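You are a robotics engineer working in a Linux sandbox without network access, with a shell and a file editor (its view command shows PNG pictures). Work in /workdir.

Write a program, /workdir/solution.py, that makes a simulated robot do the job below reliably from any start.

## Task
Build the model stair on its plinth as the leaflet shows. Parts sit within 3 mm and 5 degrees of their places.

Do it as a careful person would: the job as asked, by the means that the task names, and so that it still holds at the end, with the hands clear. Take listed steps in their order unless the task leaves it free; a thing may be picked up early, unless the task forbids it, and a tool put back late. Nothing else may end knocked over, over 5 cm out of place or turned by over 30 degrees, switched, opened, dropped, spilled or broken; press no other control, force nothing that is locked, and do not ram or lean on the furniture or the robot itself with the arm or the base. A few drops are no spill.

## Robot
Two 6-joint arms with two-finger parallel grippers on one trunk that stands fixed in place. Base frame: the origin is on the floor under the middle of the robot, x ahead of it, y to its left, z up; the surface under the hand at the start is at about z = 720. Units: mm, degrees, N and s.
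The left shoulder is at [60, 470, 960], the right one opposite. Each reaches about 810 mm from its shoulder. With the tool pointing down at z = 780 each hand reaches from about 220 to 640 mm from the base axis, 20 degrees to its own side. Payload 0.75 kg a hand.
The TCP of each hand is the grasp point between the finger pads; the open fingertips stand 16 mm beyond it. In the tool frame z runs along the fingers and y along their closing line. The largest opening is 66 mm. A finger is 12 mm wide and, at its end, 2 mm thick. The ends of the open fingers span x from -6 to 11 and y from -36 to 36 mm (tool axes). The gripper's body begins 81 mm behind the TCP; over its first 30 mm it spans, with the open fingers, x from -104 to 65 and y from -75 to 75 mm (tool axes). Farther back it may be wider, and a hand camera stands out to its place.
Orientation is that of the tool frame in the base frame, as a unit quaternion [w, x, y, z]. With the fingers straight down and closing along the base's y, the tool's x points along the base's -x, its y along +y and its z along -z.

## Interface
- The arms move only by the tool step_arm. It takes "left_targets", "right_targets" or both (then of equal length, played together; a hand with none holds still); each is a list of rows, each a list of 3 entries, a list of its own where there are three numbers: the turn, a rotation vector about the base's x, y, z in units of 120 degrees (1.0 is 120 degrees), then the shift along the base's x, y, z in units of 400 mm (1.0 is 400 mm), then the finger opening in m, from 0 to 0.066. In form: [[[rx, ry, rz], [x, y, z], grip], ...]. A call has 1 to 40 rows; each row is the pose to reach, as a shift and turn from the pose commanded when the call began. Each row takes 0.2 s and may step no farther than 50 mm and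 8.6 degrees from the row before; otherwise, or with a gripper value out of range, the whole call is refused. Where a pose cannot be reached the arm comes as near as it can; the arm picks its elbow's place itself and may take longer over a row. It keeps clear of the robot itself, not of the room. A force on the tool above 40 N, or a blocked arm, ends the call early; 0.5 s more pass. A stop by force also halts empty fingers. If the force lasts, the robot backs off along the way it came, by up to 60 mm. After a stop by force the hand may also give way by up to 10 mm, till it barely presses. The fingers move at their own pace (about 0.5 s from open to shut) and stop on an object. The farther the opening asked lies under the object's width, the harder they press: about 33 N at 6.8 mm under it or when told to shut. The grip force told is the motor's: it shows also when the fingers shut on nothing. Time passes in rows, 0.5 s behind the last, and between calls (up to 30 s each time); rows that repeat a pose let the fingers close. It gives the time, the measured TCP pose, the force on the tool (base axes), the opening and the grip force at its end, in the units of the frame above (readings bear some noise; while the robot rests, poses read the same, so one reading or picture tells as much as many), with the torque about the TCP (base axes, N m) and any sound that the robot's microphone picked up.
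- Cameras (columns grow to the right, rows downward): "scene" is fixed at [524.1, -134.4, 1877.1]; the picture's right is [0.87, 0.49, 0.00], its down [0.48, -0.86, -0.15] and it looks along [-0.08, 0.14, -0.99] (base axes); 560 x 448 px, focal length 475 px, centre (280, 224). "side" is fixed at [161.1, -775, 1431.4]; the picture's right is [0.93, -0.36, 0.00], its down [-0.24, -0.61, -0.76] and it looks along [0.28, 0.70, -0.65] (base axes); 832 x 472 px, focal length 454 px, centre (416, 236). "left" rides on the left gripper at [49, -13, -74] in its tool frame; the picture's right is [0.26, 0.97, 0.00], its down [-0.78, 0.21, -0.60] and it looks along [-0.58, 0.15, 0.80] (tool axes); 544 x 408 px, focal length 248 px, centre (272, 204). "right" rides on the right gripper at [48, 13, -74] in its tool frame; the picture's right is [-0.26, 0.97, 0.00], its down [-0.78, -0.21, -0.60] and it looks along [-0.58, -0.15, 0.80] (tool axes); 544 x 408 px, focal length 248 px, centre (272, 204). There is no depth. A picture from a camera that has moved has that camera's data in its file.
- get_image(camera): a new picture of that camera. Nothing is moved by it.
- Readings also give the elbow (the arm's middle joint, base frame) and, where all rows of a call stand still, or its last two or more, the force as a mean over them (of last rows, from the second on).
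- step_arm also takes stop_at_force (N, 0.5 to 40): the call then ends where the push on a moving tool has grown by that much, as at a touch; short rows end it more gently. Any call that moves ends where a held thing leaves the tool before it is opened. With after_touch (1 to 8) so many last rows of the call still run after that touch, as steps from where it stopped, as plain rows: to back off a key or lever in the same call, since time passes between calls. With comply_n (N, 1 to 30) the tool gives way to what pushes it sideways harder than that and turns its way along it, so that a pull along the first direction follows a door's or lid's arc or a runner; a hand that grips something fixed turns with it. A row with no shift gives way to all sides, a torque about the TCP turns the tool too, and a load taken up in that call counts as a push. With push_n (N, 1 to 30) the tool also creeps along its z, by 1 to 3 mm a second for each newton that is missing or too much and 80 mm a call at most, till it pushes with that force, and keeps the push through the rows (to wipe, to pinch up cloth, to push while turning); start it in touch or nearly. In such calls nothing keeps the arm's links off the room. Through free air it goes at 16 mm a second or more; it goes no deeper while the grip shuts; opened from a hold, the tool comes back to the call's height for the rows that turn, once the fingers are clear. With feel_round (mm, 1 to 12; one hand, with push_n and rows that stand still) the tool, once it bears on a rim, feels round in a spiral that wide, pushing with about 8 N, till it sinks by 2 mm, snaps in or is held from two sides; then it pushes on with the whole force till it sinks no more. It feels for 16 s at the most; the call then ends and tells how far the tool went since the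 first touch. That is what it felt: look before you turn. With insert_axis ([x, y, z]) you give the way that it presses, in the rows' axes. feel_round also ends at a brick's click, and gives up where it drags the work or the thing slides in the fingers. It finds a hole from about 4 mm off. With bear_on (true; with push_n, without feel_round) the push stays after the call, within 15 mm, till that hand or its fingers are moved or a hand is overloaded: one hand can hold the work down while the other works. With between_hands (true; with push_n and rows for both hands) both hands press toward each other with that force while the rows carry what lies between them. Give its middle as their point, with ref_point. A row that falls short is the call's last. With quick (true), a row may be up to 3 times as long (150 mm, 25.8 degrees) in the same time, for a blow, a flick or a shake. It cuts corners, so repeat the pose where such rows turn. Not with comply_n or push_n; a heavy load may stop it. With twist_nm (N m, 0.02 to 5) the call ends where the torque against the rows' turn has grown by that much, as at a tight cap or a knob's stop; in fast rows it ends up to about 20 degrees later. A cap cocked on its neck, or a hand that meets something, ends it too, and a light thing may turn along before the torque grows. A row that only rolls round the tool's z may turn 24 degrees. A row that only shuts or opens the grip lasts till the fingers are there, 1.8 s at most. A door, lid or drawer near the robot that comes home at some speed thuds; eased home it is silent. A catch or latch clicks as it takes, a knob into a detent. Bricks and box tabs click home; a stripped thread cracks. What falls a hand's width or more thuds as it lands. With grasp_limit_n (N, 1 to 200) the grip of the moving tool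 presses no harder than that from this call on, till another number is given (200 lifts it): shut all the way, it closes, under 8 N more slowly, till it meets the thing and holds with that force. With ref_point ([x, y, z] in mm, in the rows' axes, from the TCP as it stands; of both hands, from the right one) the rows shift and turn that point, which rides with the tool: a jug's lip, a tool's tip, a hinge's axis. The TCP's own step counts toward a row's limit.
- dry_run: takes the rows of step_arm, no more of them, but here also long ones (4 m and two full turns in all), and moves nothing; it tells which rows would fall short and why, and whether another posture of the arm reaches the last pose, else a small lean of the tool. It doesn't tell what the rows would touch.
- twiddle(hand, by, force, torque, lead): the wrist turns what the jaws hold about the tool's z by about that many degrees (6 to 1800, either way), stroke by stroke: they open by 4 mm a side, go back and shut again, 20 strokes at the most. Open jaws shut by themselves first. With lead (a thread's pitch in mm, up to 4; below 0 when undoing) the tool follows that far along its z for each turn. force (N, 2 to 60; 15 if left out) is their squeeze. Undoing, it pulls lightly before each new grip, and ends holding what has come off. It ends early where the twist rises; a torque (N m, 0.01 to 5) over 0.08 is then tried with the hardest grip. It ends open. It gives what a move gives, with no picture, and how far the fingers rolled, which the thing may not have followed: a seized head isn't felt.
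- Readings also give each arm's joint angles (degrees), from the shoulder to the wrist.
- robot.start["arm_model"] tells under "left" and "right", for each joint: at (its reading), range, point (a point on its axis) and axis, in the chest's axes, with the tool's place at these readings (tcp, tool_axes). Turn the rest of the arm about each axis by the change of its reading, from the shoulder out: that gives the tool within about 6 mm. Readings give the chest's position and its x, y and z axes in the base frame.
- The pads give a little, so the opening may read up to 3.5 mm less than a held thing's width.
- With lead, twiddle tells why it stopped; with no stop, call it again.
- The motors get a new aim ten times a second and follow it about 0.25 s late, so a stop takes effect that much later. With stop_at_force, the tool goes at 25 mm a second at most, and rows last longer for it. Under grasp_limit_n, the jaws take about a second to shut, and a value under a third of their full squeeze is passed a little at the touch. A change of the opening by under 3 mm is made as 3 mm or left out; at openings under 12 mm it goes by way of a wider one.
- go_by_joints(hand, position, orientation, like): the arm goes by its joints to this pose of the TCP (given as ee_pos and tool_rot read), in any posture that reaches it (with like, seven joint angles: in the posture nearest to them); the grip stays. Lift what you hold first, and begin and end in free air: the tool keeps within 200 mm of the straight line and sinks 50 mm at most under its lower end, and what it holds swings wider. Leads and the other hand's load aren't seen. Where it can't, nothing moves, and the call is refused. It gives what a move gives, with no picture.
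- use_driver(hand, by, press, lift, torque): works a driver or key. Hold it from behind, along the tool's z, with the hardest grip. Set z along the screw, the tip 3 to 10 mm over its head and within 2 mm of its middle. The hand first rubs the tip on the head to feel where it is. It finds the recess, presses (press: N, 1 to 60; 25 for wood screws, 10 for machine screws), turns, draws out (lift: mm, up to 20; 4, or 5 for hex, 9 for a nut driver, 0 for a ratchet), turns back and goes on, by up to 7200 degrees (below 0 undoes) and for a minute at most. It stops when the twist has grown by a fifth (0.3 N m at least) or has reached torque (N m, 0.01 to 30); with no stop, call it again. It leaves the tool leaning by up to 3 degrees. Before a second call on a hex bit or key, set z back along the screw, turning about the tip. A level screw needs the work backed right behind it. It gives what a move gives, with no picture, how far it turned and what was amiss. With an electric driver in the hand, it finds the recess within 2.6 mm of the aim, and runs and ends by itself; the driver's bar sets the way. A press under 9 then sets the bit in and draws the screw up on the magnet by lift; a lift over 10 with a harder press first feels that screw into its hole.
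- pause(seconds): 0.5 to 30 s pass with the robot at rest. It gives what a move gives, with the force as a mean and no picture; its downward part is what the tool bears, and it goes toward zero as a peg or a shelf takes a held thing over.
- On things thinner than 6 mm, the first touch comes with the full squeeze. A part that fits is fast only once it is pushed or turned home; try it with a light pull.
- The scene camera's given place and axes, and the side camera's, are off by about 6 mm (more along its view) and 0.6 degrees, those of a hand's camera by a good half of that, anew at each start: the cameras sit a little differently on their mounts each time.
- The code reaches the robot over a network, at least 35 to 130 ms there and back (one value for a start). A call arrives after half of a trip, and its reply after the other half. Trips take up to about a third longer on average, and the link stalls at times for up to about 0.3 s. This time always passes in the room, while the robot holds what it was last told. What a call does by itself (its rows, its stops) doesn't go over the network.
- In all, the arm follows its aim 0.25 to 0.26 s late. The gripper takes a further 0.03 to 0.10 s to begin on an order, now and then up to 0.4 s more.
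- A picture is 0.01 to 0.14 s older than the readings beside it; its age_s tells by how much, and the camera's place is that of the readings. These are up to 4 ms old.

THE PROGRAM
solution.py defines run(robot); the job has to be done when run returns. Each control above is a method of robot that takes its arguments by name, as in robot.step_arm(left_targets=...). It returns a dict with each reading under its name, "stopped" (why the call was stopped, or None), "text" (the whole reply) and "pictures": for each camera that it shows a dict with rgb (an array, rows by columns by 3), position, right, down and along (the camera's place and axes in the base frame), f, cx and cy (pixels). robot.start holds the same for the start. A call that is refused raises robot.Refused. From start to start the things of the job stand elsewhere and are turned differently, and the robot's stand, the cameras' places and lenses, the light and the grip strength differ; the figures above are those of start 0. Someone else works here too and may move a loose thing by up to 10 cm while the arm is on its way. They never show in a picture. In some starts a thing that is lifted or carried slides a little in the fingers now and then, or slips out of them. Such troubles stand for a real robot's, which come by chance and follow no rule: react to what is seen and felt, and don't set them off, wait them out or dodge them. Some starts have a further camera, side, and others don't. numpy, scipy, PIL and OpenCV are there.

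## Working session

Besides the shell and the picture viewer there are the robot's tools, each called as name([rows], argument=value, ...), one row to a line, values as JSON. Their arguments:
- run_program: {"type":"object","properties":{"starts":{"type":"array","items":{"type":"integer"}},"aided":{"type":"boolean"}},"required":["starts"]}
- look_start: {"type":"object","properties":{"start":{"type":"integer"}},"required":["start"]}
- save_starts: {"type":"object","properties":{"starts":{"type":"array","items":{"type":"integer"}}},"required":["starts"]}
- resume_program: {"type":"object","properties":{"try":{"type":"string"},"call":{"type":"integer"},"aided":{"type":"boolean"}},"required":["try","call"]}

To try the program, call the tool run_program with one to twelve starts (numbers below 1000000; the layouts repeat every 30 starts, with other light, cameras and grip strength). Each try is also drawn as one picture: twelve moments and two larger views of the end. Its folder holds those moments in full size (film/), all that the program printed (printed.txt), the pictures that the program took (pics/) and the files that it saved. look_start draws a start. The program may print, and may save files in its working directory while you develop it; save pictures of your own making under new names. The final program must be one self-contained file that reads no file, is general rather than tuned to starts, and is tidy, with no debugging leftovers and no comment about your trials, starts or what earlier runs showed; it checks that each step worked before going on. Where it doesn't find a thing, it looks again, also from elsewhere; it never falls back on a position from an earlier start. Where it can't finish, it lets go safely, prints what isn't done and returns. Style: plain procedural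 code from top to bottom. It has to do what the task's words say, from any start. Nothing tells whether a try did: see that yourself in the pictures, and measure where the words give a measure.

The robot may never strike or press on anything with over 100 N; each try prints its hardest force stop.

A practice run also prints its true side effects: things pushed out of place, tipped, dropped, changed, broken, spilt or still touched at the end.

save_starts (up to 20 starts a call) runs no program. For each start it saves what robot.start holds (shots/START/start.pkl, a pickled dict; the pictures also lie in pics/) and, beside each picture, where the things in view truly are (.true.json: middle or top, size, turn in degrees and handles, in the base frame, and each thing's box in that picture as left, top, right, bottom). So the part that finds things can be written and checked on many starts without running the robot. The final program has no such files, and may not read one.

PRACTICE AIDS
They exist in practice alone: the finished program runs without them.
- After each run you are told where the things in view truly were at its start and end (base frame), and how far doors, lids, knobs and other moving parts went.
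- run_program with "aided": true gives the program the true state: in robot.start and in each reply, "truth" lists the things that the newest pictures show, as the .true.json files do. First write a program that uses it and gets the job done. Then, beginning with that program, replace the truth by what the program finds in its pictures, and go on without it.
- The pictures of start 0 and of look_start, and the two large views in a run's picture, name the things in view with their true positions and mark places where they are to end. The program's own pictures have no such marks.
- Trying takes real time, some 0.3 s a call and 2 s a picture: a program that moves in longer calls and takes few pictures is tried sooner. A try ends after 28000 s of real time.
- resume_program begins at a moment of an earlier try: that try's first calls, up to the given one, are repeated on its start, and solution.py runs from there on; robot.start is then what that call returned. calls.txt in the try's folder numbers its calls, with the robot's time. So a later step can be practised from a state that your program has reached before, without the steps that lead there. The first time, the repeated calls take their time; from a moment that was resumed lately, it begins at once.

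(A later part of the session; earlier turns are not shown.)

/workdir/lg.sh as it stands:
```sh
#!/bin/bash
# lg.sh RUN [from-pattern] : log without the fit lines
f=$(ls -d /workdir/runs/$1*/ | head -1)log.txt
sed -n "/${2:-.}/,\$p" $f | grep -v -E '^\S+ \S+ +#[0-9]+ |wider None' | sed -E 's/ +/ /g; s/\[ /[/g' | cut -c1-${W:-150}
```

```bash
cd /workdir; cat src/d_see.py devhook.py build.py dev.py
```

```text
# ---------------------------------------------------------------- matching shapes to pictures

# Brightness and redness (red less blue) of each stuff's upturned face.
TONES = np.array([(125, 3), (215, 0), (125, 90), (72, 42), (130, 50), (35, 12), (35, 0), (200, 0)], float)
REDNESS_WEIGHT = 1.3


def view_of(picture, camera):
    """A picture made ready for matching; camera is its believed frame."""
    rgb = picture['rgb'].astype(np.float32)
    tones = np.dstack([rgb.mean(2), REDNESS_WEIGHT * (rgb[..., 0] - rgb[..., 2])])
    return dict(rgb=picture['rgb'], tones=cv2.GaussianBlur(tones, (0, 0), 0.6), T=camera, f=picture['f'],
                centre=np.array([picture['cx'], picture['cy']]) - 0.5, extent=np.array(rgb.shape[1::-1]))


def project(view, points):
    q = (points - view['T'][:3, 3]) @ view['T'][:3, :3]
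    depth = np.maximum(q[..., 2], 1e-3)
    return q[..., :2] / depth[..., None] * view['f'] + view['centre'], depth


def rays_of(view, pixels):
    flat = (np.asarray(pixels, float) - view['centre']) / view['f']
    return np.concatenate([flat, np.ones(flat.shape[:-1] + (1,))], -1) @ view['T'][:3, :3].T


def outline(form, T, eye):
    """Points and tangents on a body's edges and, as seen from eye, on the outlines of its round pieces."""
    x, y, z, r, slope, stuff = form['rounds'].T
    o = carry(inverse(T), eye)
    cosine = (r + slope * (o[2] - z)) / (np.hypot(o[0] - x, o[1] - y) + 1e-9)
    points, tangents = [form['points']], [form['tangents']]
    inner, side = [np.where(form['rim'], HOLE, -1)], [np.cross(EZ, form['tangents'])]
    for sign in (1, -1):
        angle = np.arctan2(o[1] - y, o[0] - x) + sign * np.arccos(np.clip(cosine, -1, 1))
        c, s, seen = np.cos(angle), np.sin(angle), np.abs(cosine) < 0.97
        points.append(np.c_[x + r * c, y + r * s, z][seen])
        tangents.append(unit(np.c_[slope * c, slope * s, np.ones(len(c))])[seen])
        inner.append(stuff[seen].astype(int))
        side.append(unit(np.c_[-c, -s, slope])[seen])
    R = T[:3, :3].T
    return carry(T, np.vstack(points)), np.vstack(tangents) @ R, np.concatenate(inner), np.vstack(side) @ R


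def sight(view, wanted, others, screens=(), spacing=4.0, limit=1000):
    """The edges of the wanted bodies that the view should show, each with the change of tone expected across it.

    Others may hide them; screens are bodies known only roughly, near which nothing is taken."""
    eye, bodies = view['T'][:3, 3], list(wanted) + list(others)
    points, tangents, inner, side = map(np.concatenate, zip(*(outline(form, T, eye) for form, T in wanted)))
    pixels, depth = project(view, points)
    along = project(view, points + 0.5 * tangents)[0] - pixels
    inside = (pixels > 5).all(1) & (pixels < view['extent'] - 6).all(1)
    keep = np.flatnonzero((depth > 25) & inside & (size(along) * depth > 0.125 * view['f']))
    keep = keep[thinned(np.c_[pixels[keep], spacing * np.abs(unit(along[keep])), depth[keep]], spacing)]
    keep = keep[cast(bodies, eye, points[keep] - eye)[0] > 1 - 0.35 / depth[keep]]
    keep = keep[np.linspace(0, len(keep) - 1, min(len(keep), 2 * limit)).astype(int)]
    for offset in ((0, 0), (5, 0), (-5, 0), (0, 5), (0, -5)) if screens else ():
        keep = keep[cast(screens, eye, rays_of(view, pixels[keep] + offset))[0] > depth[keep] + 12]
    points, tangents, inner, side, pixels, depth = (a[keep] for a in (points, tangents, inner, side, pixels, depth))
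    across = unit(along[keep])[:, ::-1] * [-1, 1]
    inward = np.sign(((project(view, points + 0.3 * side)[0] - pixels) * across).sum(1))
    sides = []
    for sign in (-1, 1):
        reach, stuff, normal = cast(bodies + list(screens), eye, rays_of(view, pixels + sign * 0.7 * across))
        own = (inner >= 0) & (inward == sign)
        stuff[own], normal[own], reach[own] = inner[own], EX, depth[own]
        sides.append((stuff, normal, TONES[stuff] * (0.68 + 0.32 * np.maximum(normal[:, 2:], -0.5)), reach))
    (stuff_a, normal_a, tone_a, reach_a), (stuff_b, normal_b, tone_b, reach_b) = sides
    change = (tone_b - tone_a) * [1, REDNESS_WEIGHT]
    sure = (stuff_a != stuff_b) & (size(change) > 0.15 * (tone_a[:, 0] + tone_b[:, 0]))
    change = np.where(sure[:, None], change, (tone_a + tone_b) * [1, REDNESS_WEIGHT])
    keep = (stuff_a != stuff_b) | ((normal_a * normal_b).sum(1) < 0.9) | (np.abs(reach_b - reach_a) > 0.03 * depth)
    keep = np.flatnonzero(keep)
    keep = keep[thinned(np.c_[pixels[keep], spacing * np.abs(across[keep]), spacing * sure[keep]], spacing)]
    keep = keep[np.linspace(0, len(keep) - 1, min(len(keep), limit)).astype(int)]
    return dict(view=view, points=points[keep], tangents=tangents[keep], across=across[keep], sure=sure[keep],
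                change=unit(change[keep]), weight=np.where(sure[keep], 1, 0.25), rim=inner[keep] == HOLE)


def some(edges, keep):
    return {key: value if key == 'view' else value[keep] for key, value in edges.items()}


def strength_of(edges, steps):
    """How well changes of tone (edge by place by tone) agree with those expected: 0 to 1, and the contrast.

    Where both sides are of one stuff, only the brightness may change, either way."""
    bright, red = edges['change'].T[..., None]
    along, astray = steps[..., 0] * bright + steps[..., 1] * red, np.abs(steps[..., 1] * bright - steps[..., 0] * red)
    agree = np.maximum(np.where(edges['sure'][:, None], along, np.abs(along) - 1.5 * astray), 0)
    return agree ** 2 / (agree ** 2 + 0.12 ** 2), agree


def cross_sections(edges, M, reach):
    """The picture sampled across each edge once moved by M: pixels, directions, offsets, match and contrast."""
    view, points = edges['view'], carry(M, edges['points'])
    pixels = project(view, points)[0]
    along = unit(project(view, points + 0.5 * edges['tangents'] @ M[:3, :3].T)[0] - pixels)
    across = along[:, ::-1] * [-1, 1]
    offsets = np.arange(-reach - 1, reach + 1.01, 0.5)
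    tones = 0
    for slide in (-1.3, 0, 1.3):
        at = (pixels[:, None] + offsets[:, None] * across[:, None] + slide * along[:, None]).astype(np.float32)
        tones = tones + cv2.remap(view['tones'], at, None, cv2.INTER_LINEAR, borderMode=cv2.BORDER_REPLICATE) / 3
    level = cv2.blur(tones[..., 0], (13, 1), borderType=cv2.BORDER_REPLICATE)[:, 2:-2, None]
    return (pixels, across, offsets[2:-2], *strength_of(edges, (tones[:, 4:] - tones[:, :-4]) / (level + 25)))


def peaks_of(offsets, match, contrast):
    """The local maxima of each cross-section: their exact offsets and their match (0 elsewhere)."""
    before, here, after = contrast[:, :-2], contrast[:, 1:-1], contrast[:, 2:]
    peak = (here > before) & (here >= after)
    shift = np.where(peak, 0.25 * (before - after) / np.minimum(before - 2 * here + after, -1e-9), 0)
    return offsets[1:-1] + shift, np.where(peak, match[:, 1:-1], 0)


def slopes_of(view, points, across, pivot):
    """How far points move along across (pixels) for each mm of shift and each degree of turn about pivot."""
    R = view['T'][:3, :3]
    q = (points - view['T'][:3, 3]) @ R
    q[:, 2] = np.maximum(q[:, 2], 5)
    pull = np.c_[across, -(across * q[:, :2]).sum(1) / q[:, 2]] * (view['f'] / q[:, 2:]) @ R.T
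    return np.c_[pull, np.radians(np.cross(points - pivot, pull))]


def settle(sets, pivot, spread, start=np.zeros(6), widths=(2.0, 1.3, 0.8), mean=np.zeros(6)):
    """The rigid motion of the edges in sets that fits their pictures best.

    spread is the covariance of that motion's shift and turn about pivot, beforehand, about mean.
    Gives the shift and turn, their covariance, and how well the edges match: 0 to 1."""
    x, belief, trust = start, np.linalg.inv(spread), np.concatenate([edges['weight'] for edges in sets])
    for width in widths:
        M, lines = motion(x, pivot), []
        for edges in sets:
            _, across, offsets, match, contrast = cross_sections(edges, M, np.ceil(2.5 * width + 1))
            slopes = slopes_of(edges['view'], carry(M, edges['points']), across, pivot + x[:3])
            lines.append((slopes, *peaks_of(offsets, match, contrast)))
        slopes, places, match = map(np.concatenate, zip(*lines))
        step = np.zeros(6)
        for _ in range(4):
            near = match * np.exp(-0.5 * ((places - (slopes @ step)[:, None]) / width) ** 2)
            weight = near.sum(1)
            aim = (near * places).sum(1) / (weight + 1e-9)
            weight = weight / (weight + 0.3) * trust ** min(0.7 * width, 2) / (2 * width) ** 2
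            total = belief + slopes.T @ (slopes * weight[:, None])
            step = np.linalg.solve(total, slopes.T @ (weight * aim) - belief @ (x - mean))
        x = np.r_[x[:3] + step[:3], turn_of(turn(step[3:]) @ turn(x[3:]))]
    return x, np.linalg.inv(total), near.max(1) @ trust / np.where(trust < 1, trust / 2, trust).sum()


def scan(edges, pivot, trials, blur):
    """A rough match, summed over the edges, for each of their trial shifts and turns."""
    view, total, scores = edges['view'], edges['weight'].sum(), []
    edges = some(edges, np.sort(np.argsort(np.arange(len(edges['weight'])) * 0.618 % 1 / edges['weight'])[:250]))
    soft = cv2.GaussianBlur(view['tones'], (0, 0), blur)
    field = np.dstack([cv2.Sobel(soft, -1, 1, 0), cv2.Sobel(soft, -1, 0, 1)]) * (0.2 * blur) / (soft[..., :1] + 25)
    for chunk in np.array_split(trials, len(trials) // 400 + 1):
        M = motion(chunk, pivot)
        pixels = project(view, carry(M, edges['points']))[0]
        along = unit(project(view, carry(M, edges['points'] + 0.5 * edges['tangents']))[0] - pixels)
        at = sampled(field, pixels)
        steps = at[..., 2:] * along[..., :1] - at[..., :2] * along[..., 1:]
        scores.append(np.average(strength_of(edges, steps.transpose(1, 0, 2))[0], 0, edges['weight']))
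    return total * np.concatenate(scores)


def seek(sets, pivot, spread, trials=None):
    """settle, where the edges may lie too far from their places for that alone: from the best of many trial motions."""
    root = np.linalg.cholesky(spread).T
    few = [(edges['view'], edges['points'][::len(edges['points']) // 12 + 1]) for edges in sets]
    span = np.sqrt(((spots_of(few, pivot, 0.1 * root) - spots_of(few, pivot, np.zeros(6))) ** 2).sum((0, 2)).mean()) * 10
    if span < 1.5:
        return settle(sets, pivot, spread)
    if trials is None:
        trials = CHANCE.normal(size=(int(min(3000, 30 * span ** 2)), 6)) @ root * 1.25
    for blur, count, width in ((min(5, 1 + span / 5), 24, 0.3), (min(3, 1 + span / 10), 10, 0.12), (1.5, 4, 0)):
        scores, places, best = sum(scan(edges, pivot, trials, blur) for edges in sets), spots_of(few, pivot, trials), []
        for _ in range(count):
            best.append(scores.argmax())
            scores[size(places - places[best[-1]]).mean(1) < 1.5 * blur] -= 1e4
        near = CHANCE.normal(size=(int(np.clip(5 * span, 12, 70)), 1, 6)) @ root * width * min(1, 25 / span)
        starts, trials = trials[best], np.vstack([trials[best], (trials[best] + near).reshape(-1, 6)])
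    results = [settle(sets, pivot, spread, start, (4.0, 3.0, 2.0, 1.3, 0.8)) for start in [np.zeros(6), *starts]]
    total = sum(edges['weight'].sum() for edges in sets)
    return max(results + [settle(sets, pivot, spread)], key=lambda r: total * r[2] - r[0] @ np.linalg.solve(spread, r[0]))


def spots_of(few, pivot, x):
    return np.concatenate([project(view, carry(motion(x, pivot), points))[0] for view, points in few], -2)


def sampled(field, pixels):
    return cv2.remap(field, np.clip(pixels, -9, 9999).astype(np.float32), None, cv2.INTER_LINEAR)


def grid(*spans):
    """Trial motions: every combination of six (half range, step) spans; 0 for one that stays fixed."""
    axes = [np.arange(-(s[0] // s[1]), s[0] // s[1] + 1) * s[1] if s else [0.0] for s in spans]
    return np.stack(np.meshgrid(*axes, indexing='ij'), -1).reshape(-1, 6)
# development helpers (not part of the final program)
import pickle,time,os
from PIL import Image
np.set_printoptions(precision=2,suppress=True,linewidth=200)
DEV=dict(f=None,calls=0,clock=0,shots=0,trace=[],t0=time.time(),save=True,quiet=False)
def log(*a):
    if DEV['quiet']: return
    a=[round(float(x),2) if isinstance(x,(float,np.floating)) else x for x in a]
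    print('[%d %.0f|%.0f]'%(DEV['calls'],DEV['clock'],time.time()-DEV['t0']),*a,file=DEV['f'],flush=True)
def trace(*a): DEV['trace'].append((DEV['calls'],)+a)
def overlay(view,sets,scale=2,crop=None,M=None):
    im=cv2.resize(np.ascontiguousarray(view['rgb']),None,fx=scale,fy=scale,interpolation=cv2.INTER_CUBIC)
    for e in sets:
        if not len(e['points']): continue
        e=dict(e,view=view)
        px,across,off,match,con=cross_sections(e,np.eye(4) if M is None else M,3)
        pl,m=peaks_of(off,match,con); g=(m*np.exp(-.5*(pl/.8)**2)).max(1)
        for p,gg,su in zip(px,g,e['sure']):
            q=(p+.5)*scale-.5
            if np.abs(q).max()<5000: cv2.circle(im,(int(q[0]*16),int(q[1]*16)),14 if su else 9,((0,255,0) if su else (0,200,255)) if gg>.3 else (255,0,255) if su else (255,150,0),-1,cv2.LINE_AA,4)
    if crop: im=im[int(crop[1]*scale):int(crop[3]*scale),int(crop[0]*scale):int(crop[2]*scale)]
    return im
def shot(view,edges,M,name,quality,x,left,spread):
    if DEV['quiet']: return
    DEV['shots']+=1;n=DEV['shots'];who=view['arm']['name'] if 'arm' in view else 'scene'
    log('   #%d'%n,who,name,'n',len(edges['points']),'q',quality,'x',x,'sd',np.sqrt(np.diag(left)).round(2))
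    if DEV['save']:
        os.makedirs('dbg',exist_ok=True)
        pickle.dump(dict(png=cv2.imencode('.jpg',view['rgb'],[cv2.IMWRITE_JPEG_QUALITY,96,cv2.IMWRITE_JPEG_SAMPLING_FACTOR,cv2.IMWRITE_JPEG_SAMPLING_FACTOR_444])[1],f=view['f'],centre=view['centre'],T=view['T'],M=M,name=name,who=who,q=quality,
            poses=DEV['poses']() if 'poses' in DEV else None,
            edges={k:(v.astype(np.float32) if v.dtype==float else v) for k,v in edges.items() if k!='view'}),open('dbg/%d.pkl'%n,'wb'))
class Proxy:
    def __init__(s,r): s.r=r;s.start=r.start
    def __getattr__(s,n):
        def f(**k):
            DEV['calls']+=1;o=getattr(s.r,n)(**k);DEV['clock']=o.get('clock',DEV['clock'])
            r={a:b for a,b in o.items() if a not in('pictures','text') and not a.startswith('chest')}
            r['cams']={c:{a:b for a,b in p.items() if a!='rgb'} for c,p in (o.get('pictures') or {}).items()} if n=='get_image' else None
            w=DEV.get('world');trace(n,k if n!='step_arm' else {a:len(b) if isinstance(b,list) else b for a,b in k.items()},r,DEV.pop('batch',None),w and {a['name']:(a['held'] and a['held']['name']) for a in w['arms'].values()})
            return o
        return f
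def keep_state(world,tag):
    w={k:v for k,v in world.items() if k not in('robot','fixed','furniture','parts','arms')}
    w['parts']=[{k:v for k,v in p.items() if k not in('kind','place')} for p in world['parts']]
    w['arms']={n:dict(a,held=a['held'] and a['held']['name']) for n,a in world['arms'].items()}
    w['leaflet']=world['furniture'][2][1];w['calls']=DEV['calls']
    os.makedirs('st',exist_ok=True);pickle.dump(w,open('st/%s.pkl'%tag.replace(' ','_'),'wb'));pickle.dump(DEV['trace'],open('trace.pkl','wb'))
    log('STATE',tag,'call',DEV['calls'])
def load_state(world,path):
    w=pickle.load(open(path,'rb'))
    for p,s in zip(world['parts'],w.pop('parts')): p.update(s)
    arms=w.pop('arms');leaf=w.pop('leaflet');DEV['calls']=w.pop('calls');world.update(w)
    for n,a in arms.items():
        a.setdefault('skew',np.zeros(6));a.setdefault('read',links_of(a['q'])[2]);a['errors']=world['errors'][a['span']];a['held']=next((p for p in world['parts'] if p['name']==a['held']),None)
    world['arms']=arms;world['furniture']=[(BENCH_TOP,np.eye(4)),(STAND,world['base']),(LEAFLET,leaf)]
_new_world,_survey,_build_in,_run=new_world,survey,build_in,run
class Enough(Exception): pass
def new_world(robot):
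    DEV['f']=open('log.txt','w');DEV['t0']=time.time()
    if RESUME:
        world=dict(parts=parts_list(),fixed=[(f,np.eye(4)) for f in [PLINTH]+RACKS]);load_state(world,RESUME)
    else: world=_new_world(robot)
    world['robot']=Proxy(robot);DEV['world']=world
    DEV['poses']=lambda:{p['name']:(pose_of(world,p),p['done'],p['holder']) for p in world['parts'] if p['T'] is not None}|{n:(tool(a),a['width'],a['q']) for n,a in world['arms'].items()}
    return world
def survey(world): return bool(RESUME) or _survey(world)
def build_in(world,part):
    keep_state(world,part['name'])
    if [p['name'] for p in world['parts']].index(part['name'])>LAST: raise Enough
    return _build_in(world,part)
def run(robot):
    try: _run(robot);log('FINISHED',[p['name'] for p in DEV['world']['parts'] if not p['done']])
    except Enough: pass
    finally: pickle.dump(DEV['trace'],open('trace.pkl','wb'))
def desc(g): return 'at %s dir %s cl %s'%(carry(g,[PAD,0,13]).round(0),g[:3,2].round(1),g[:3,1].round(0))
# usage: build.py final | build.py [last_part_index] [state file]
import sys,glob
text='\n\n'.join(open(f).read() for f in sorted(glob.glob('/workdir/src/*.py')))
if sys.argv[1:2]==['final']:
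    text=''.join(l for l in text.splitlines(True) if not l.rstrip().endswith('#D'))
else:
    text+='\n\n'+open('/workdir/devhook.py').read()+'\nLAST=%s\nRESUME=%r\n'%(sys.argv[1] if sys.argv[1:] else 99,glob.glob('/workdir/runs/%s*/st/%s.pkl'%tuple(sys.argv[2:4]))[0] if sys.argv[2:] else None)
    if sys.argv[2:]:
        import pickle;print('resume at call',pickle.load(open(glob.glob('/workdir/runs/%s*/st/%s.pkl'%tuple(sys.argv[2:4]))[0],'rb'))['calls'])
open('/workdir/solution.py','w').write(text);compile(text,'solution.py','exec');print(text.count('\n'),'lines')
import sys,pickle,glob,time
sys.path.insert(0,'/workdir')
from mont import mont
RESUME=None;LAST=99
for _f in sorted(glob.glob('/workdir/src/*.py'))+['/workdir/devhook.py']: exec(compile(open(_f).read(),_f,'exec'),globals())
DEV['save']=False
def load_shot(run,n):
    d=pickle.load(open(glob.glob('/workdir/runs/%s*/dbg/%d.pkl'%(run,n))[0],'rb'))
    v=view_of(dict(rgb=cv2.imdecode(d['png'],1),f=d['f'],cx=d['centre'][0]+.5,cy=d['centre'][1]+.5),d['T'])
    d['view']=v;d['edges']={k:(x.astype(float) if x.dtype==np.float32 else x) for k,x in d['edges'].items()};d['edges']['view']=v
    return d
def world_at(run,d,tag=None):
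    """world as at a shot (arms at their believed tool poses)"""
    world=dict(parts=parts_list(),fixed=[(f,np.eye(4)) for f in [PLINTH]+RACKS])
    load_state(world,sorted(glob.glob('/workdir/runs/%s*/st/%s.pkl'%(run,tag or '*')))[0])
    P=d['poses']
    for n,a in world['arms'].items():
        a['width']=P[n][1];a['q']=joints_for(a,P[n][0]);a['held']=None
    for p in world['parts']:
        p['T']=None
        if p['name'] in P:
            T,p['done'],p['holder']=P[p['name']]
            p['T']=T if not p['holder'] else inverse(P[p['holder']][0])@T
            if p['holder']: world['arms'][p['holder']]['held']=p
    return world
```

```bash
cd /workdir; cat sm.py f.sh sh.py | head -80; ls runs | tail -20; X="travel|wider" ./f.sh 035_start12 "handrail" | grep -v '#' | cut -c1-190 | head -120
```

```text
import sys,glob,re
for pat in sys.argv[1:]:
  for d in sorted(glob.glob('/workdir/runs/%s*/'%pat)):
    out=[];cur=['survey',0,0,0,0,''];L=open(d+'log.txt').read().splitlines()
    for l in L:
        m=re.match(r'\[(\d+) (\d+)\|(\d+)\] (.*)',l)
        if not m: continue
        c,t=int(m[1]),m[4]
        if t.startswith(('STATE','FINISHED')):
            out.append('%s %d/%d/%d%s'%(cur[0],c-cur[1],cur[2],cur[3],cur[5]))
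            cur=[''.join(w[0] if not w.isdigit() else w for w in t.split(' call')[0].split()[1:]),c,0,0,0,'']
        if t.startswith('  lower'): cur[2]+=1
        if t.startswith('PLAN'): cur[3]+=1
        for k,ch in (('LOST','L'),('STOPPED','F'),('SET DOWN','D'),('EARLY','E'),('scene','s'),('sweep','w'),('PUT','.')):
            if t.startswith(k): cur[5]+=ch
    print(d.split('/')[-2],L[-1][:60]);print('   ',' | '.join(o.rstrip('.') if o.count('.')==1 and o.endswith('.') else o for o in out))
#!/bin/bash
# f.sh RUN from to
W=${W:-150} /workdir/lg.sh $1 "STATE $2" | grep -v -E "${X:-travel|seen|closed|sweep|wider|in hand}" | sed "/STATE ${3:-xx}/q" | sed 's/^\[\([0-9]*\) [0-9|]*\]/\1/; s/ F \[.*//'
# usage: sh.py run [-r raw] [-z zoom on edges] [-c cols] n n n
from dev import *
a=sys.argv[1:];run=a.pop(0);raw='-r' in a;zoom='-z' in a;cols=3
if '-c' in a: i=a.index('-c');cols=int(a[i+1]);del a[i:i+2]
ims=[];W=1620//cols;H=W*3//4
for n in [int(x) for x in a if x[0]!='-']:
    d=load_shot(run,n);v=d['view'];x0,y0,w=0,0,v['extent'][0]
    if zoom:
        px=project(v,carry(d['M'],d['edges']['points']))[0];c=(px.min(0)+px.max(0))/2;w=min(540,max(120,np.ptp(px[:,0])*1.25,np.ptp(px[:,1])*1.6))
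        x0,y0=np.clip(c-[w/2,w*3/8],0,v['extent']-[w,w*.75])
    s=W/w;im=overlay(v,[] if raw else [d['edges']],s,(x0,y0,x0+w,y0+w*.75),d['M']);im=cv2.resize(im,(W,H))
    cv2.putText(im,'%d %s %s %.2f'%(n,d['who'],d['name'],d['q']),(4,14),0,.5,(255,255,0),1);ims.append(im)
mont(ims,cols,'/workdir/tmp/a.png')
030_start2
030_start6
030_start8
031_start0
031_start3
032_start0
033_start1
033_start6
034_start0
034_start11
034_start14
034_start4
034_start5
034_start7
035_start10
035_start12
035_start2
035_start3
035_start8
035_start9
814 STATE handrail call 814
818 inspect handrail [0.76 0.76 0.55 0.35 0.23 0.22] [0.01 -0.5 3.42] [-130.66 -57.92 0.64]
818 PLAN handrail 0 0 8.38 left at [0. 78. 6.] dir [0. -0.5 -0.9] cl [-1. 0. -0.]
828 seen handrail [0.2 0.05 0.05 -0.07 -0.18 -0.16]
829 closed 14.9 for 15.8 tool moved [-0.36 -1.08 0.26 -0.21 -0.17 -0.21]
831 in hand 0.76 [-1.01 0.04 -0.47 0.12 0.54 -0.2 ] 14.9
831 PLAN handrail 0.12 0 2.95 left at [0. 77. 6.] dir [-0. -0.5 -0.9] cl [-1. 0. 0.]
832 posts [1.49 1.96 1.95 1.75 1.64 1.62 1.49 1.61 1.6 1.88 1.81 1.66 1.54 1.71]
835 at 0.65 [1.23 1.31 70.02 1.08 3.75 -2.35]
838 at 0.58 [1.04 1.05 50.81 -0.12 0.42 -0.24]
842 lower 0 40.14 0.57 h 39.61 off [-0.66 -0.03 39.43 0.1 0.06 0.03]
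845 lower 0 31.61 0.59 h 33.84 off [1.08 -0.21 33.73 0.06 -0.16 0.2 ]
848 lower 0 25.84 0.58 h 24.93 off [0.62 0.69 24.71 0.12 0.24 0.2 ]
851 lower 0 16.93 0.61 h 22.78 off [0.27 -0.09 22.06 -0.42 -0.02 0.02]
854 lower 1 14.78 0.59 h 19.89 off [-0.67 0.45 18.32 -0.91 -0.03 -0.05]
857 lower 2 11.89 0.59 h 18.95 off [-1.03 0.74 15.62 -1.95 -0.02 -0.31]
860 lower 3 10.95 0.6 h 18.08 off [-1.27 0.53 15.04 -1.78 -0.04 -0.24]
863 at 0.55 [-0.62 -2.49 37.7 9.03 1.18 -0.37]
866 at 0.57 [0.41 -2.27 38.29 8.5 -0.33 0.13]
870 lower 0 35.81 0.56 h 40.08 off [0.37 -3.33 32.15 4.47 0.12 0.09]
873 lower 0 32.08 0.57 h 31.12 off [-0.72 -3.4 27.48 2.08 0.54 0.62]
876 lower 0 23.12 0.61 h 23.65 off [-0.33 -1.92 23.21 0.25 0.33 0.09]
879 lower 0 15.65 0.6 h 21.36 off [-0.21 -1.84 20.78 -0.33 0.49 -0.02]
882 lower 1 13.36 0.62 h 21.23 off [0.39 -1.97 20.42 -0.47 0.22 -0.06]
885 lower 2 13.23 0.6 h 20.42 off [-0.31 -1.79 18.86 -0.91 0.38 0.05]
888 lower 3 12.42 0.6 h 19.57 off [-0.47 -1.46 17.52 -1.19 0.49 0.24]
891 at 0.58 [0.88 -1.5 39.06 9.58 0.66 -0.47]
894 at 0.56 [3. -2.73 39.9 9.05 0.95 0.29]
898 lower 0 35.94 0.58 h 42.17 off [1.47 -2.98 33.14 5.05 2.25 0. ]
901 at 0.56 [1.95 -2.02 41.19 9.01 2.24 0.35]
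901 PLAN handrail 1.12 0 8.64 left at [0. 73. 8.] dir [0.1 -1. -0.2] cl [-1. -0. -0.] -> right at [1. -2. 8.] dir [0.9 0.5 0. ] cl [-0. 0.
907 PLAN handrail 2.12 0 8.55 left at [0. 73. 8.] dir [0.1 -1. -0.2] cl [-1. -0. -0.] -> right at [1. -42. 8.] dir [0.9 0.3 0. ] cl [-0. 0
912 PLAN handrail 3.12 0 7.86 left at [0. 73. 8.] dir [0.1 -1. -0.2] cl [-1. -0. -0.] -> right at [1. -2. 8.] dir [0.9 0.5 0. ] cl [-0. 0.
912 SET DOWN handrail (array([-192.24, 28.57, 130.93]), array([55.68, 69.03, 77.91]))
923 inspect handrail [0.18 0.09 0.09 0.08 0.08 0.08] [-106.88 126.11 -19.36] [-102.21 32.51 78.23]
925 scene handrail [(np.float64(0.33), array([-124., 23., 59.])), (np.float64(0.27), array([-119., 32., 57.])), (np.float64(0.27), array([
927 inspect handrail [0.26 0.24 0.23 0.22 0.21 0.21] [121.05 110.29 20.8 ] [-183.31 41.12 48.79]
929 inspect handrail [0.59 0.53 0.42 0.28 0.23 0.22] [114.34 114.35 24.61] [-119.39 30.24 74.79]
931 inspect handrail [0.34 0.24 0.22 0.21 0.17 0.16] [-111.29 117.87 -25.34] [-120.59 39.98 76.28]
933 inspect handrail [0.66 0.6 0.43 0.4 0.38 0.38] [114.95 116.47 23.48] [-115.53 31.82 72.95]
935 inspect handrail [0.42 0.39 0.37 0.37 0.3 0.29] [-40.69 0.68 78.85] [-124.11 32.99 44.73]
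938 inspect handrail [0.28 0.23 0.23 0.2 0.18 0.17] [-61.6 159.13 2.97] [-88.12 -33.26 58.69]
942 inspect handrail [0.39 0.32 0.28 0.26 0.12 0.11] [-5.94 -10.52 -70. ] [-90.95 58.9 35.57]
945 inspect handrail [0.18 0.13 0.11 0.1 0.08 0.07] [151.11 95.82 18.84] [-156.95 59.66 72.64]
947 sweep handrail [-192.24 28.57 39.28] [(np.float64(0.05), array([-172., 14., 25.])), (np.float64(0.04), array([-196., 70., 55.])), (np.
949 sweep handrail [-160. 0. 0.] [(np.float64(0.22), array([-122., 31., 66.])), (np.float64(0.18), array([-121., 34., 69.])), (np.float64(
951 inspect handrail [0.51 0.47 0.17 0.16 0.14 0.12] [116.04 110.58 23.35] [-114.97 36.92 77.26]
953 inspect handrail [0.53 0.48 0.42 0.4 0.39 0.39] [-39.93 1.25 79.67] [-114.23 33.38 45.4 ]
956 inspect handrail [0.15 0.12 0.12 0.11 0.11 0.1 ] [-70.58 -29.94 -112.7 ] [-147.78 44.75 56.56]
958 sweep handrail [-50. 0. 0.] [(np.float64(0.0), array([-78., 117., 46.])), (np.float64(0.0), array([-97., 131., 39.])), (np.float64(0.0
960 sweep handrail [-160. 210. 0.] [(np.float64(0.44), array([-130., -16., 45.])), (np.float64(0.4), array([-136., 6., 31.])), (np.float64
963 inspect handrail [0.27 0.13 0.12 0.12 0.12 0.12] [113.38 121.8 17.99] [-129.15 36.65 58.48]
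966 inspect handrail [0.12 0.12 0.1 0.1 0.09 0.08] [-79.34 120.49 14.42] [-174.63 71.19 71.97]
968 sweep handrail [-50. 210. 0.] [(np.float64(0.53), array([-157., -69., 14.])), (np.float64(0.53), array([-157., -70., 14.])), (np.float
971 inspect handrail [0.13 0.12 0.06 0.06 0.06 0.06] [49.82 59.22 -60.2 ] [-116. 60.83 33.96]
973 sweep handrail [-160. -210. 0.] [(np.float64(0.18), array([-139., 117., 23.])), (np.float64(0.17), array([-149., 113., 16.])), (np.flo
976 sweep handrail [60. 0. 0.] [(np.float64(0.12), array([-125., -75., 31.])), (np.float64(0.12), array([-67., -132., 43.])), (np.float64(
979 sweep handrail [-50. -210. 0.] [(np.float64(0.01), array([-65., -339., 23.])), (np.float64(0.01), array([-123., -331., 24.])), (np.flo
982 sweep handrail [60. 210. 0.] [(np.float64(0.0), array([11., 230., 53.])), (np.float64(0.0), array([7., 217., 73.])), (np.float64(0.0),
985 sweep handrail [60. -210. 0.] []
987 scene handrail [(np.float64(0.29), array([-128., 32., 69.])), (np.float64(0.28), array([-107., 33., 62.])), (np.float64(0.27), array([
989 inspect handrail [0.45 0.23 0.22 0.22 0.22 0.21] [110.3 110.45 25.12] [-122.01 38.63 80. ]
991 inspect handrail [0.38 0.36 0.32 0.3 0.24 0.24] [-38.87 2.29 81.3 ] [-120.74 34.65 44.22]
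994 inspect handrail [0.18 0.17 0.17 0.16 0.15 0.15] [-95.82 101.46 9.83] [-111.38 46.75 85.35]
996 inspect handrail [0.59 0.37 0.31 0.3 0.27 0.27] [112.65 111.21 24.47] [-117.8 39.11 79.37]
998 inspect handrail [0.48 0.45 0.43 0.34 0.34 0.33] [114.03 114.26 25.13] [-116.61 30.56 74.99]
1000 inspect handrail [0.11 0.1 0.1 0.09 0.09 0.09] [149.68 94.72 18.14] [-164.73 66.57 71.47]
1002 sweep handrail [-192.24 28.57 39.28] [(np.float64(0.21), array([-153., 43., 66.])), (np.float64(0.18), array([-182., 48., 56.])), (np
1004 inspect handrail [0.46 0.4 0.35 0.27 0.24 0.23] [113.09 111.13 23.81] [-117.67 39.07 81.31]
1006 inspect handrail [0.5 0.37 0.37 0.3 0.28 0.25] [113.82 113.02 25.86] [-119.04 32.07 70.26]
1008 inspect handrail [0.39 0.35 0.28 0.19 0.18 0.14] [121.5 107.36 19.83] [-107.37 36.08 79.57]
1010 inspect handrail [0.4 0.4 0.35 0.32 0.31 0.3 ] [114.21 118.53 20.15] [-113.73 33.26 70.27]
1012 sweep handrail [-160. 0. 0.] [(np.float64(0.29), array([-134., 29., 74.])), (np.float64(0.28), array([-134., 31., 69.])), (np.float64
1014 inspect handrail [0.63 0.62 0.61 0.53 0.48 0.44] [112.77 111.04 24.94] [-120.23 32.82 72.1 ]
1016 inspect handrail [0.46 0.45 0.44 0.4 0.4 0.34] [-141.8 -50.49 -64.6 ] [-154.82 -67.85 13.13]
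1019 inspect handrail [0.07 0.07 0.07 0.07 0.06 0.05] [148.54 -100.25 2.03] [-171.71 47.52 28.37]
1022 sweep handrail [-50. 0. 0.] [(np.float64(0.13), array([-148., 30., 54.])), (np.float64(0.11), array([-135., 33., 40.])), (np.float64(
1024 sweep handrail [-160. 210. 0.] [(np.float64(0.62), array([-155., -69., 14.])), (np.float64(0.54), array([-155., -68., 15.])), (np.flo
1027 inspect handrail [0.25 0.2 0.18 0.17 0.16 0.15] [106.11 137.37 13.78] [-114.74 52.5 51.14]
1030 inspect handrail [0.16 0.14 0.13 0.13 0.1 0.08] [120.49 109.55 20.29] [-117.84 36.01 74.88]
1032 sweep handrail [-50. 210. 0.] [(np.float64(0.43), array([-167., -76., 7.])), (np.float64(0.33), array([-158., -85., 8.])), (np.float6
1035 inspect handrail [0.22 0.21 0.2 0.19 0.19 0.19] [-92.22 -146.81 -8.18] [-117.4 70.8 34.16]
1037 sweep handrail [-160. -210. 0.] [(np.float64(0.3), array([-149., 109., 22.])), (np.float64(0.25), array([-149., 108., 23.])), (np.flo
1040 inspect handrail [0.13 0.12 0.11 0.11 0.11 0.1 ] [121.53 109.81 17.79] [-128.9 35.25 70.29]
1042 sweep handrail [60. 0. 0.] [(np.float64(0.04), array([-53., 93., 61.])), (np.float64(0.01), array([-66., 94., 50.])), (np.float64(0.0
1045 sweep handrail [-50. -210. 0.] [(np.float64(0.13), array([-94., 212., 25.])), (np.float64(0.12), array([-125., 158., 12.])), (np.floa
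1048 sweep handrail [60. 210. 0.] [(np.float64(0.01), array([-69., 133., 28.])), (np.float64(0.0), array([-57., 145., 30.])), (np.float64(
1051 sweep handrail [60. -210. 0.] [(np.float64(0.0), array([-6., -295., 24.])), (np.float64(0.0), array([-22., -301., 30.])), (np.float64
1052 FINISHED ['handrail', 'lower cap', 'upper cap']
```

```bash
cd /workdir; for r in 033_start1 033_start6 034_start0 034_start11 034_start4 034_start7 035_start2 035_start8 035_start9; do echo == $r; X="travel|wider|posts|seen|closed|inspect" ./f.sh $r "handrail" "lower cap" | grep -v '#' | cut -c1-170; done; ./lg.sh 035_start12 "STATE handrail" | grep '#' | sed -n 1,60p | cut -c1-60 | grep -E "^\[8(4|5|6)"
```

```text
== 033_start1
920 STATE handrail call 920
923 PLAN handrail 0 0 3.64 left at [0. 65. 6.] dir [0. -0.2 -1. ] cl [-1. 0. -0.]
937 in hand 0.78 [0.04 0.05 0.13 0.08 0.59 -0.15] 14.8
937 PLAN handrail 0.12 0 0.02 left at [0. 65. 6.] dir [-0. -0.2 -1. ] cl [-1. 0. 0.]
942 at 0.65 [0.54 -0.18 68.4 0.66 0.14 -0.14]
945 at 0.56 [0.33 1.09 51.25 0.02 0.02 0.06]
949 lower 0 38.03 0.61 h 37.38 off [1.47 2.5 36.97 0.23 0.1 0.21]
952 lower 0 29.38 0.67 h 29.94 off [0.93 2.13 29.75 0.11 -0.22 0.19]
955 lower 0 21.94 0.63 h 22.59 off [0.69 2.11 22.39 0.12 -0.42 0.27]
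958 lower 0 14.59 0.6 h 15.11 off [0.54 1.21 14.98 0.07 -0.21 0.08]
961 lower 0 7.11 0.71 h 8.63 off [0.2 0.89 8.25 0.22 -0.17 -0.07]
964 lower 0 0.63 0.73 h 3.22 off [0.45 0.83 3.19 -0.01 -0.1 0.01]
967 lower 0 -2 0.71 h 0.96 off [0.46 0.63 0.96 0. -0.31 -0.02]
972 PUT handrail 0.73 [0.04 0.46 0.9 -0.07 -0.22 0.24]
972 STATE lower cap call 972
== 033_start6
828 STATE handrail call 828
831 PLAN handrail 0 0 4.72 left at [0. 65. 6.] dir [0. -0.3 -0.9] cl [-1. 0. -0.]
843 in hand 0.82 [0.87 -0.04 -0.04 0.37 1. -0.52] 14.8
843 PLAN handrail 0.12 0 0.08 left at [-0. 65. 6.] dir [-0. -0.3 -0.9] cl [-1. 0. 0.]
848 at 0.62 [0.89 0.25 68.72 1.01 2.29 -1.27]
851 at 0.69 [-0.89 0.45 54.75 0.01 0.59 -0.62]
855 lower 0 37.36 0.66 h 36.06 off [-1.12 0.62 35.85 0.12 0.32 -0.1 ]
858 lower 0 28.06 0.65 h 27.07 off [-2.39 0.69 26.71 0.21 0.44 -0.07]
861 lower 0 19.07 0.64 h 19.76 off [1.38 0.04 19.56 0.12 -0.19 0.08]
864 lower 0 11.76 0.61 h 11.57 off [-1.12 1.08 11.12 0.26 0.06 0.06]
867 lower 0 3.57 0.54 h 3.61 off [-0.95 0.57 3.17 0.26 0.01 -0.06]
870 lower 0 -2 0.53 h 0.05 off [0.07 0.42 -0.18 0.13 -0.32 -0.03]
875 PUT handrail 0.56 [0.18 0.49 0.16 0.22 0.19 -0.08]
875 STATE lower cap call 875
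== 034_start0
1000 STATE handrail call 1000
1004 PLAN handrail 0 0 1.68 left at [0. -2. 6.] dir [0. -0.3 -0.9] cl [-1. 0. -0.]
1017 in hand 0.75 [-0.52 0.09 0.36 -0.15 0.2 -0.07] 14.9
1017 PLAN handrail 0.12 0 0.02 left at [0. -3. 7.] dir [0. -0.3 -0.9] cl [-1. 0. -0.]
1021 at 0.61 [-0.14 0.94 70.79 0.42 0.25 -0.19]
1024 at 0.59 [-0.91 0.11 47.12 0.33 1.16 -0.47]
1028 lower 0 39.14 0.57 h 38.68 off [1.04 -0.49 38.47 -0.12 0.51 -0.03]
1031 lower 0 30.68 0.55 h 35.33 off [1.85 -1.18 34.94 -0.23 -0.06 -0.24]
1034 lower 0 27.33 0.54 h 27.52 off [1.68 -0.53 27.44 -0.04 0.15 0.19]
1037 lower 0 19.52 0.53 h 18.99 off [0.91 -0.93 18.85 -0.08 0.03 -0.03]
1040 lower 0 10.99 0.52 h 11.98 off [0.54 -0.67 11.91 0.04 0.11 0.06]
1043 lower 0 3.98 0.53 h 5.88 off [0.89 -0.71 5.81 -0.04 -0.13 0.12]
1046 lower 0 -2 0.54 h 0.68 off [1.12 -0.9 0.6 -0.05 -0.22 0.28]
1051 PUT handrail 0.53 [0.25 0.11 -0.2 -0.01 -0.03 0.01]
1051 STATE lower cap call 1051
== 034_start11
857 STATE handrail call 857
860 PLAN handrail 0 0 11.7 left at [0. -109. 6.] dir [0. 0.5 -0.9] cl [1. 0. 0.] -> right at [1. -2. 8.] dir [0.9 0.5 0. ] cl [-0. 0. -1.]
870 in hand 0.7 [1.12 -0.02 1. -0.24 0.11 -0.14] 15.4
870 PLAN handrail 0.12 0 7.82 left at [0. -110. 6.] dir [-0. 0.5 -0.9] cl [1. -0. -0.] -> right at [1. -2. 8.] dir [0.9 0.5 0. ] cl [-0. 0
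882 in hand 0.75 [-0.35 -0.14 -0.32 0.03 -0.14 0.09] 15.7
882 PLAN handrail 0.25 0 2.26 right at [1. -2. 8.] dir [0.9 0.5 -0. ] cl [0. -0. -1.]
888 at 0.76 [0.3 -0.69 70.75 -0.17 -0.14 0.19]
891 at 0.78 [-0.65 0.36 52.86 0.08 0.01 0.14]
895 lower 0 37.08 0.79 h 38.74 off [-0.52 0.21 38.45 0.17 -0.07 0.32]
898 lower 0 30.74 0.78 h 31.77 off [0.28 -0.04 31.74 0.02 -0.07 0.09]
901 lower 0 23.77 0.81 h 22.93 off [0.1 0.19 22.92 -0.01 0.15 0.11]
904 lower 0 14.93 0.79 h 13.75 off [-0.59 -0.24 13.63 0.07 0.26 0.11]
907 lower 0 5.75 0.79 h 8.42 off [0.32 0.05 8.04 0.22 -0.2 0.06]
910 lower 0 0.42 0.79 h 0.52 off [0.08 -0.53 0.31 0.12 0.01 -0.04]
915 PUT handrail 0.76 [0.4 -0.2 0.03 0.04 -0.09 -0.01]
915 STATE lower cap call 915
== 034_start4
768 STATE handrail call 768
772 PLAN handrail 0 0 11.38 left at [0. 105. 6.] dir [0. -0.3 -0.9] cl [-1. 0. -0.] -> right at [1. -2. 8.] dir [0.9 0.5 0. ] cl [-0. 0. -1
785 in hand 0.81 [0.35 -0. -1.03 0.17 0.94 0.01] 14.9
785 PLAN handrail 0.12 0 7.88 left at [-0. 105. 5.] dir [-0. -0.3 -0.9] cl [-1. 0. 0.] -> right at [1. -2. 8.] dir [0.9 0.5 0. ] cl [-0. 0.
798 in hand 0.49 [-0.73 -0.2 -0.6 0.19 0.01 -0.29] 15.8
798 PLAN handrail 0.25 0 2.92 right at [2. -2. 8.] dir [0.9 0.5 -0. ] cl [-0. 0. -1.]
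804 at 0.78 [0.49 -0.46 69. 0.12 0.11 -0.31]
807 at 0.77 [-0.14 -0.88 52.37 -0.17 -0.02 -0.18]
811 lower 0 38.41 0.78 h 37.39 off [-1.28 0.33 37.21 -0.1 0.01 0.25]
814 lower 0 29.39 0.78 h 30.59 off [-0.12 -0.14 30.27 -0.19 0.04 0.15]
817 lower 0 22.59 0.78 h 21.73 off [-0.29 -0.89 21.64 -0.05 0.15 -0.12]
820 lower 0 13.73 0.77 h 12.02 off [-0.6 -0.62 11.96 0.03 0.09 -0.05]
823 lower 0 4.02 0.76 h 3.88 off [-0.14 -0.31 3.43 -0.26 0.02 0.09]
826 lower 0 -2 0.77 h 0.42 off [0.08 -0.01 0.35 0.04 -0.16 0.04]
831 PUT handrail 0.74 [0.39 -0.1 0.49 0.03 -0.11 0.07]
831 STATE lower cap call 831
== 034_start7
1094 STATE handrail call 1094
1098 PLAN handrail 0 0 11.76 right at [0. -42. 6.] dir [0. 0. -1.] cl [1. 0. 0.] -> left at [0. 65. 6.] dir [0. -0.5 -0.9] cl [-1. 0. -0.]
1110 in hand 0.72 [0.45 -0.03 -0.07 0.15 0.37 -0.11] 15.0
1110 PLAN handrail 0.12 0 10.11 right at [0. -43. 6.] dir [0. -0. -1.] cl [1. -0. 0.] -> left at [0. 65. 6.] dir [0. -0.5 -0.9] cl [-1. 0.
1126 in hand 0.58 [-0.12 0.01 -0.59 0.4 0.4 -0.41] 14.8
1126 PLAN handrail 0.25 0 1.76 left at [-0. 64. 6.] dir [-0. -0.5 -0.9] cl [-1. 0. 0.]
1133 at 0.57 [-1.41 -0.83 69.66 1.37 0.22 -0.89]
1136 at 0.55 [-1.15 0.49 50.47 -0.11 0.32 -0.02]
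1140 lower 0 35.42 0.59 h 35.64 off [-1.72 0.49 35.51 -0.07 0.07 0.13]
1143 lower 0 27.64 0.61 h 34.32 off [-0.98 0.84 32.96 -0.79 -0.34 0. ]
1146 lower 1 26.32 0.62 h 30.68 off [-0.03 0.84 30.16 -0.31 -0.61 0.12]
1149 lower 0 22.68 0.65 h 22.26 off [0.17 0.48 22.17 -0.05 -0.48 0.15]
1152 lower 0 14.26 0.67 h 16.29 off [-0.31 -0.06 15.97 -0.18 -0.39 0.09]
1155 lower 0 8.29 0.66 h 9.52 off [0.18 0.6 9.44 -0.05 -0.33 0.08]
1158 lower 0 1.52 0.68 h 0.47 off [-0.79 0.74 0.44 0.02 -0.18 0.15]
1163 PUT handrail 0.6 [-0.25 0.67 0.42 0.21 0.05 0.33]
1163 STATE lower cap call 1163
== 035_start2
796 STATE handrail call 796
800 PLAN handrail 0 0 5.11 left at [0. 78. 6.] dir [0. -0.3 -0.9] cl [-1. 0. -0.]
812 in hand 0.82 [-1.3 0.04 0.63 0.08 0.33 -0.29] 15.1
812 PLAN handrail 0.12 0 0.69 left at [0. 77. 7.] dir [-0. -0.3 -0.9] cl [-1. 0. -0.]
816 at 0.49 [0.76 1.26 71.67 0.56 0.27 0.11]
819 at 0.57 [-0.91 0.15 52.04 -0.22 -0.15 0.1 ]
823 lower 0 36.43 0.6 h 36.05 off [-0.84 0.98 36.02 -0.02 -0.36 0.22]
826 lower 0 28.05 0.62 h 28.84 off [-0.6 0.24 28.57 -0.16 -0.39 -0.05]
829 lower 0 20.84 0.65 h 24.16 off [0.96 -0.54 23.78 -0.22 -0.58 0.24]
832 lower 0 16.16 0.71 h 15.94 off [0.22 0.15 15.67 -0.16 -0.26 0.22]
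835 lower 0 7.94 0.7 h 8.9 off [-0.42 0.01 8.43 -0.27 -0.19 -0.02]
838 lower 0 0.9 0.68 h 2.66 off [0.66 -0.03 2.17 -0.28 -0.3 0.19]
841 lower 0 -2 0.68 h -0.01 off [0.97 -0.34 -0.35 -0.2 -0.48 0.28]
846 PUT handrail 0.66 [-0.09 -0.13 0.02 0.03 -0.46 0.5 ]
846 STATE lower cap call 846
== 035_start8
976 STATE handrail call 976
980 PLAN handrail 0 0 5.91 left at [0. 51. 6.] dir [0. -0.5 -0.9] cl [-1. 0. -0.]
993 in hand 0.81 [-0.64 0.05 -0.11 0.11 0.6 0.12] 14.8
993 PLAN handrail 0.12 0 1.51 left at [0. 50. 6.] dir [-0. -0.5 -0.9] cl [-1. -0. 0.]
997 at 0.63 [-1.77 2.21 75.61 0.39 4.03 -3.32]
1000 at 0.58 [-1.14 2.18 52.98 0.05 0.57 -0.5 ]
1004 lower 0 33.33 0.54 h 25.25 off [-0.92 0.99 24.86 0.22 0.72 0.04]
1007 lower 0 17.25 0.51 h 20.55 off [-1.51 0.56 18.32 -1.3 0.72 -0.1 ]
1010 lower 0 12.55 0.52 h 19.68 off [-0.21 -0.86 17.72 -1.14 0.28 0.19]
1013 lower 1 11.68 0.52 h 19.39 off [-0.2 -0.81 17.21 -1.27 0.11 0.07]
1016 lower 2 11.39 0.52 h 18.15 off [-1.22 -0.02 15.76 -1.39 0.21 0.19]
1019 lower 3 10.15 0.53 h 16.85 off [-1.54 -0.41 14.45 -1.4 0.08 -0.02]
1022 at 0.56 [-1.14 -0.17 41.07 11.48 0.69 -0.62]
1025 at 0.55 [-1.98 -2.75 36.79 8.3 1.36 -0.37]
1029 lower 0 33.39 0.53 h 38.35 off [-1.58 -4.26 31.2 4.04 0.28 -0.2 ]
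1032 lower 0 30.35 0.54 h 28.47 off [-2.73 -2.16 26.39 1.19 0.14 0.34]
1035 lower 0 20.47 0.54 h 25.99 off [-1.54 -1.92 25.14 0.49 -0.06 0.01]
1038 lower 1 17.99 0.54 h 24.75 off [-0.56 -2.05 24.46 0.17 0. -0.07]
1041 lower 2 16.75 0.54 h 23.31 off [-0.29 -1.56 22.97 -0.19 0.1 -0.07]
1044 lower 3 15.31 0.58 h 21.7 off [-0.79 -1.13 21.38 -0.19 0.03 -0.06]
1045 STOPPED left stopped in row 8 (left hand): the force on the tool passed its limit at 40 N (the readings are from after the stop); the
1046 aim set left [-20.05 62.57 52.18 -104.63 65.52 -59.8 ] [0.03 0.01 0.71 -0.43 -0.01 0.73]
1047 PLAN handrail 1.12 0 8.16 left at [0. 51. 6.] dir [0.1 -0.8 -0.6] cl [-1. -0. -0.] -> right at [1. -42. 8.] dir [0.9 0.3 0. ] cl [-0.
1062 in hand 0.53 [0.45 -0.4 2.08 1.31 -0.38 -0.26] 15.8
1062 PLAN handrail 1.25 0 0.45 right at [-1. -42. 8.] dir [0.9 0.3 -0. ] cl [-0. -0. -1.]
1068 at 0.7 [-1.82 -1.23 70.1 -0.32 -0.21 -0.35]
1071 at 0.73 [-2.14 1.18 51.29 -0.21 -0.2 0.27]
1075 lower 0 37.45 0.74 h 37.24 off [-0.75 -0.83 37.1 0.08 -0.05 -0.17]
1078 lower 0 29.24 0.75 h 30.94 off [-0.23 1.04 30.53 0.23 -0.38 0.09]
1081 lower 0 22.94 0.74 h 24.61 off [-0.65 0.59 24.22 0.23 -0.03 0.06]
1084 lower 0 16.61 0.75 h 16.97 off [-0.52 -0.22 16.95 -0.01 0.13 -0.14]
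1087 lower 0 8.97 0.76 h 9.81 off [-0.26 -0.48 9.47 0.19 -0.05 -0.29]
1090 lower 0 1.81 0.76 h 1.31 off [-1.03 0.41 0.99 0.18 -0. 0.07]
1095 PUT handrail 0.71 [0.42 -0.08 -0.19 0.15 0.5 -0.17]
1095 STATE lower cap call 1095
== 035_start9
925 STATE handrail call 925
929 PLAN handrail 0 0 10.17 right at [0. 78. 6.] dir [0. -0.2 -1. ] cl [-1. 0. -0.] -> left at [1. -42. 8.] dir [1. 0.2 0. ] cl [-0. 0. -1
942 in hand 0.67 [0.06 -0.05 -0.68 -0.09 -0.1 -0.03] 14.9
942 PLAN handrail 0.12 0 7.68 right at [-0. 78. 5.] dir [0. -0.2 -1. ] cl [-1. 0. -0.] -> left at [1. -42. 8.] dir [1. 0.2 0. ] cl [-0. 0.
956 in hand 0.72 [0.09 0.16 -0.11 -0.25 0.09 -0.06] 15.8
956 PLAN handrail 0.25 0 0.19 left at [1. -42. 9.] dir [1. 0.2 0. ] cl [0. 0. -1.]
964 at 0.7 [-0.18 2.6 69.72 -0.02 0.75 -0.8 ]
967 at 0.72 [-1.21 0.61 53.31 -0.03 0.29 -0.07]
971 lower 0 39.68 0.71 h 42.25 off [-0.58 0.49 42.15 -0.05 0.01 -0.22]
974 lower 0 34.25 0.71 h 33.8 off [-0.46 0.43 33.6 0.12 0.27 -0.2 ]
977 lower 0 25.8 0.73 h 26.34 off [-0. 0.77 25.92 0.24 -0.2 -0.19]
980 lower 0 18.34 0.75 h 18.41 off [-0.81 0.79 17.93 0.28 0.28 -0.11]
983 lower 0 10.41 0.74 h 13.7 off [-0.15 0.65 13.35 -0.2 -0.22 -0.07]
986 lower 0 5.7 0.75 h 4.95 off [-0.34 0.62 4.73 0.13 0.19 0.08]
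989 lower 0 -2 0.73 h -0.02 off [-0.02 0.49 -0.03 0.01 -0.1 0.23]
994 PUT handrail 0.75 [1.4 0. -0.18 -0.01 3.34 -2.47]
998 PUT handrail 0.76 [0.49 0.06 0.19 0.04 0.36 -0.25]
998 STATE lower cap call 998
```

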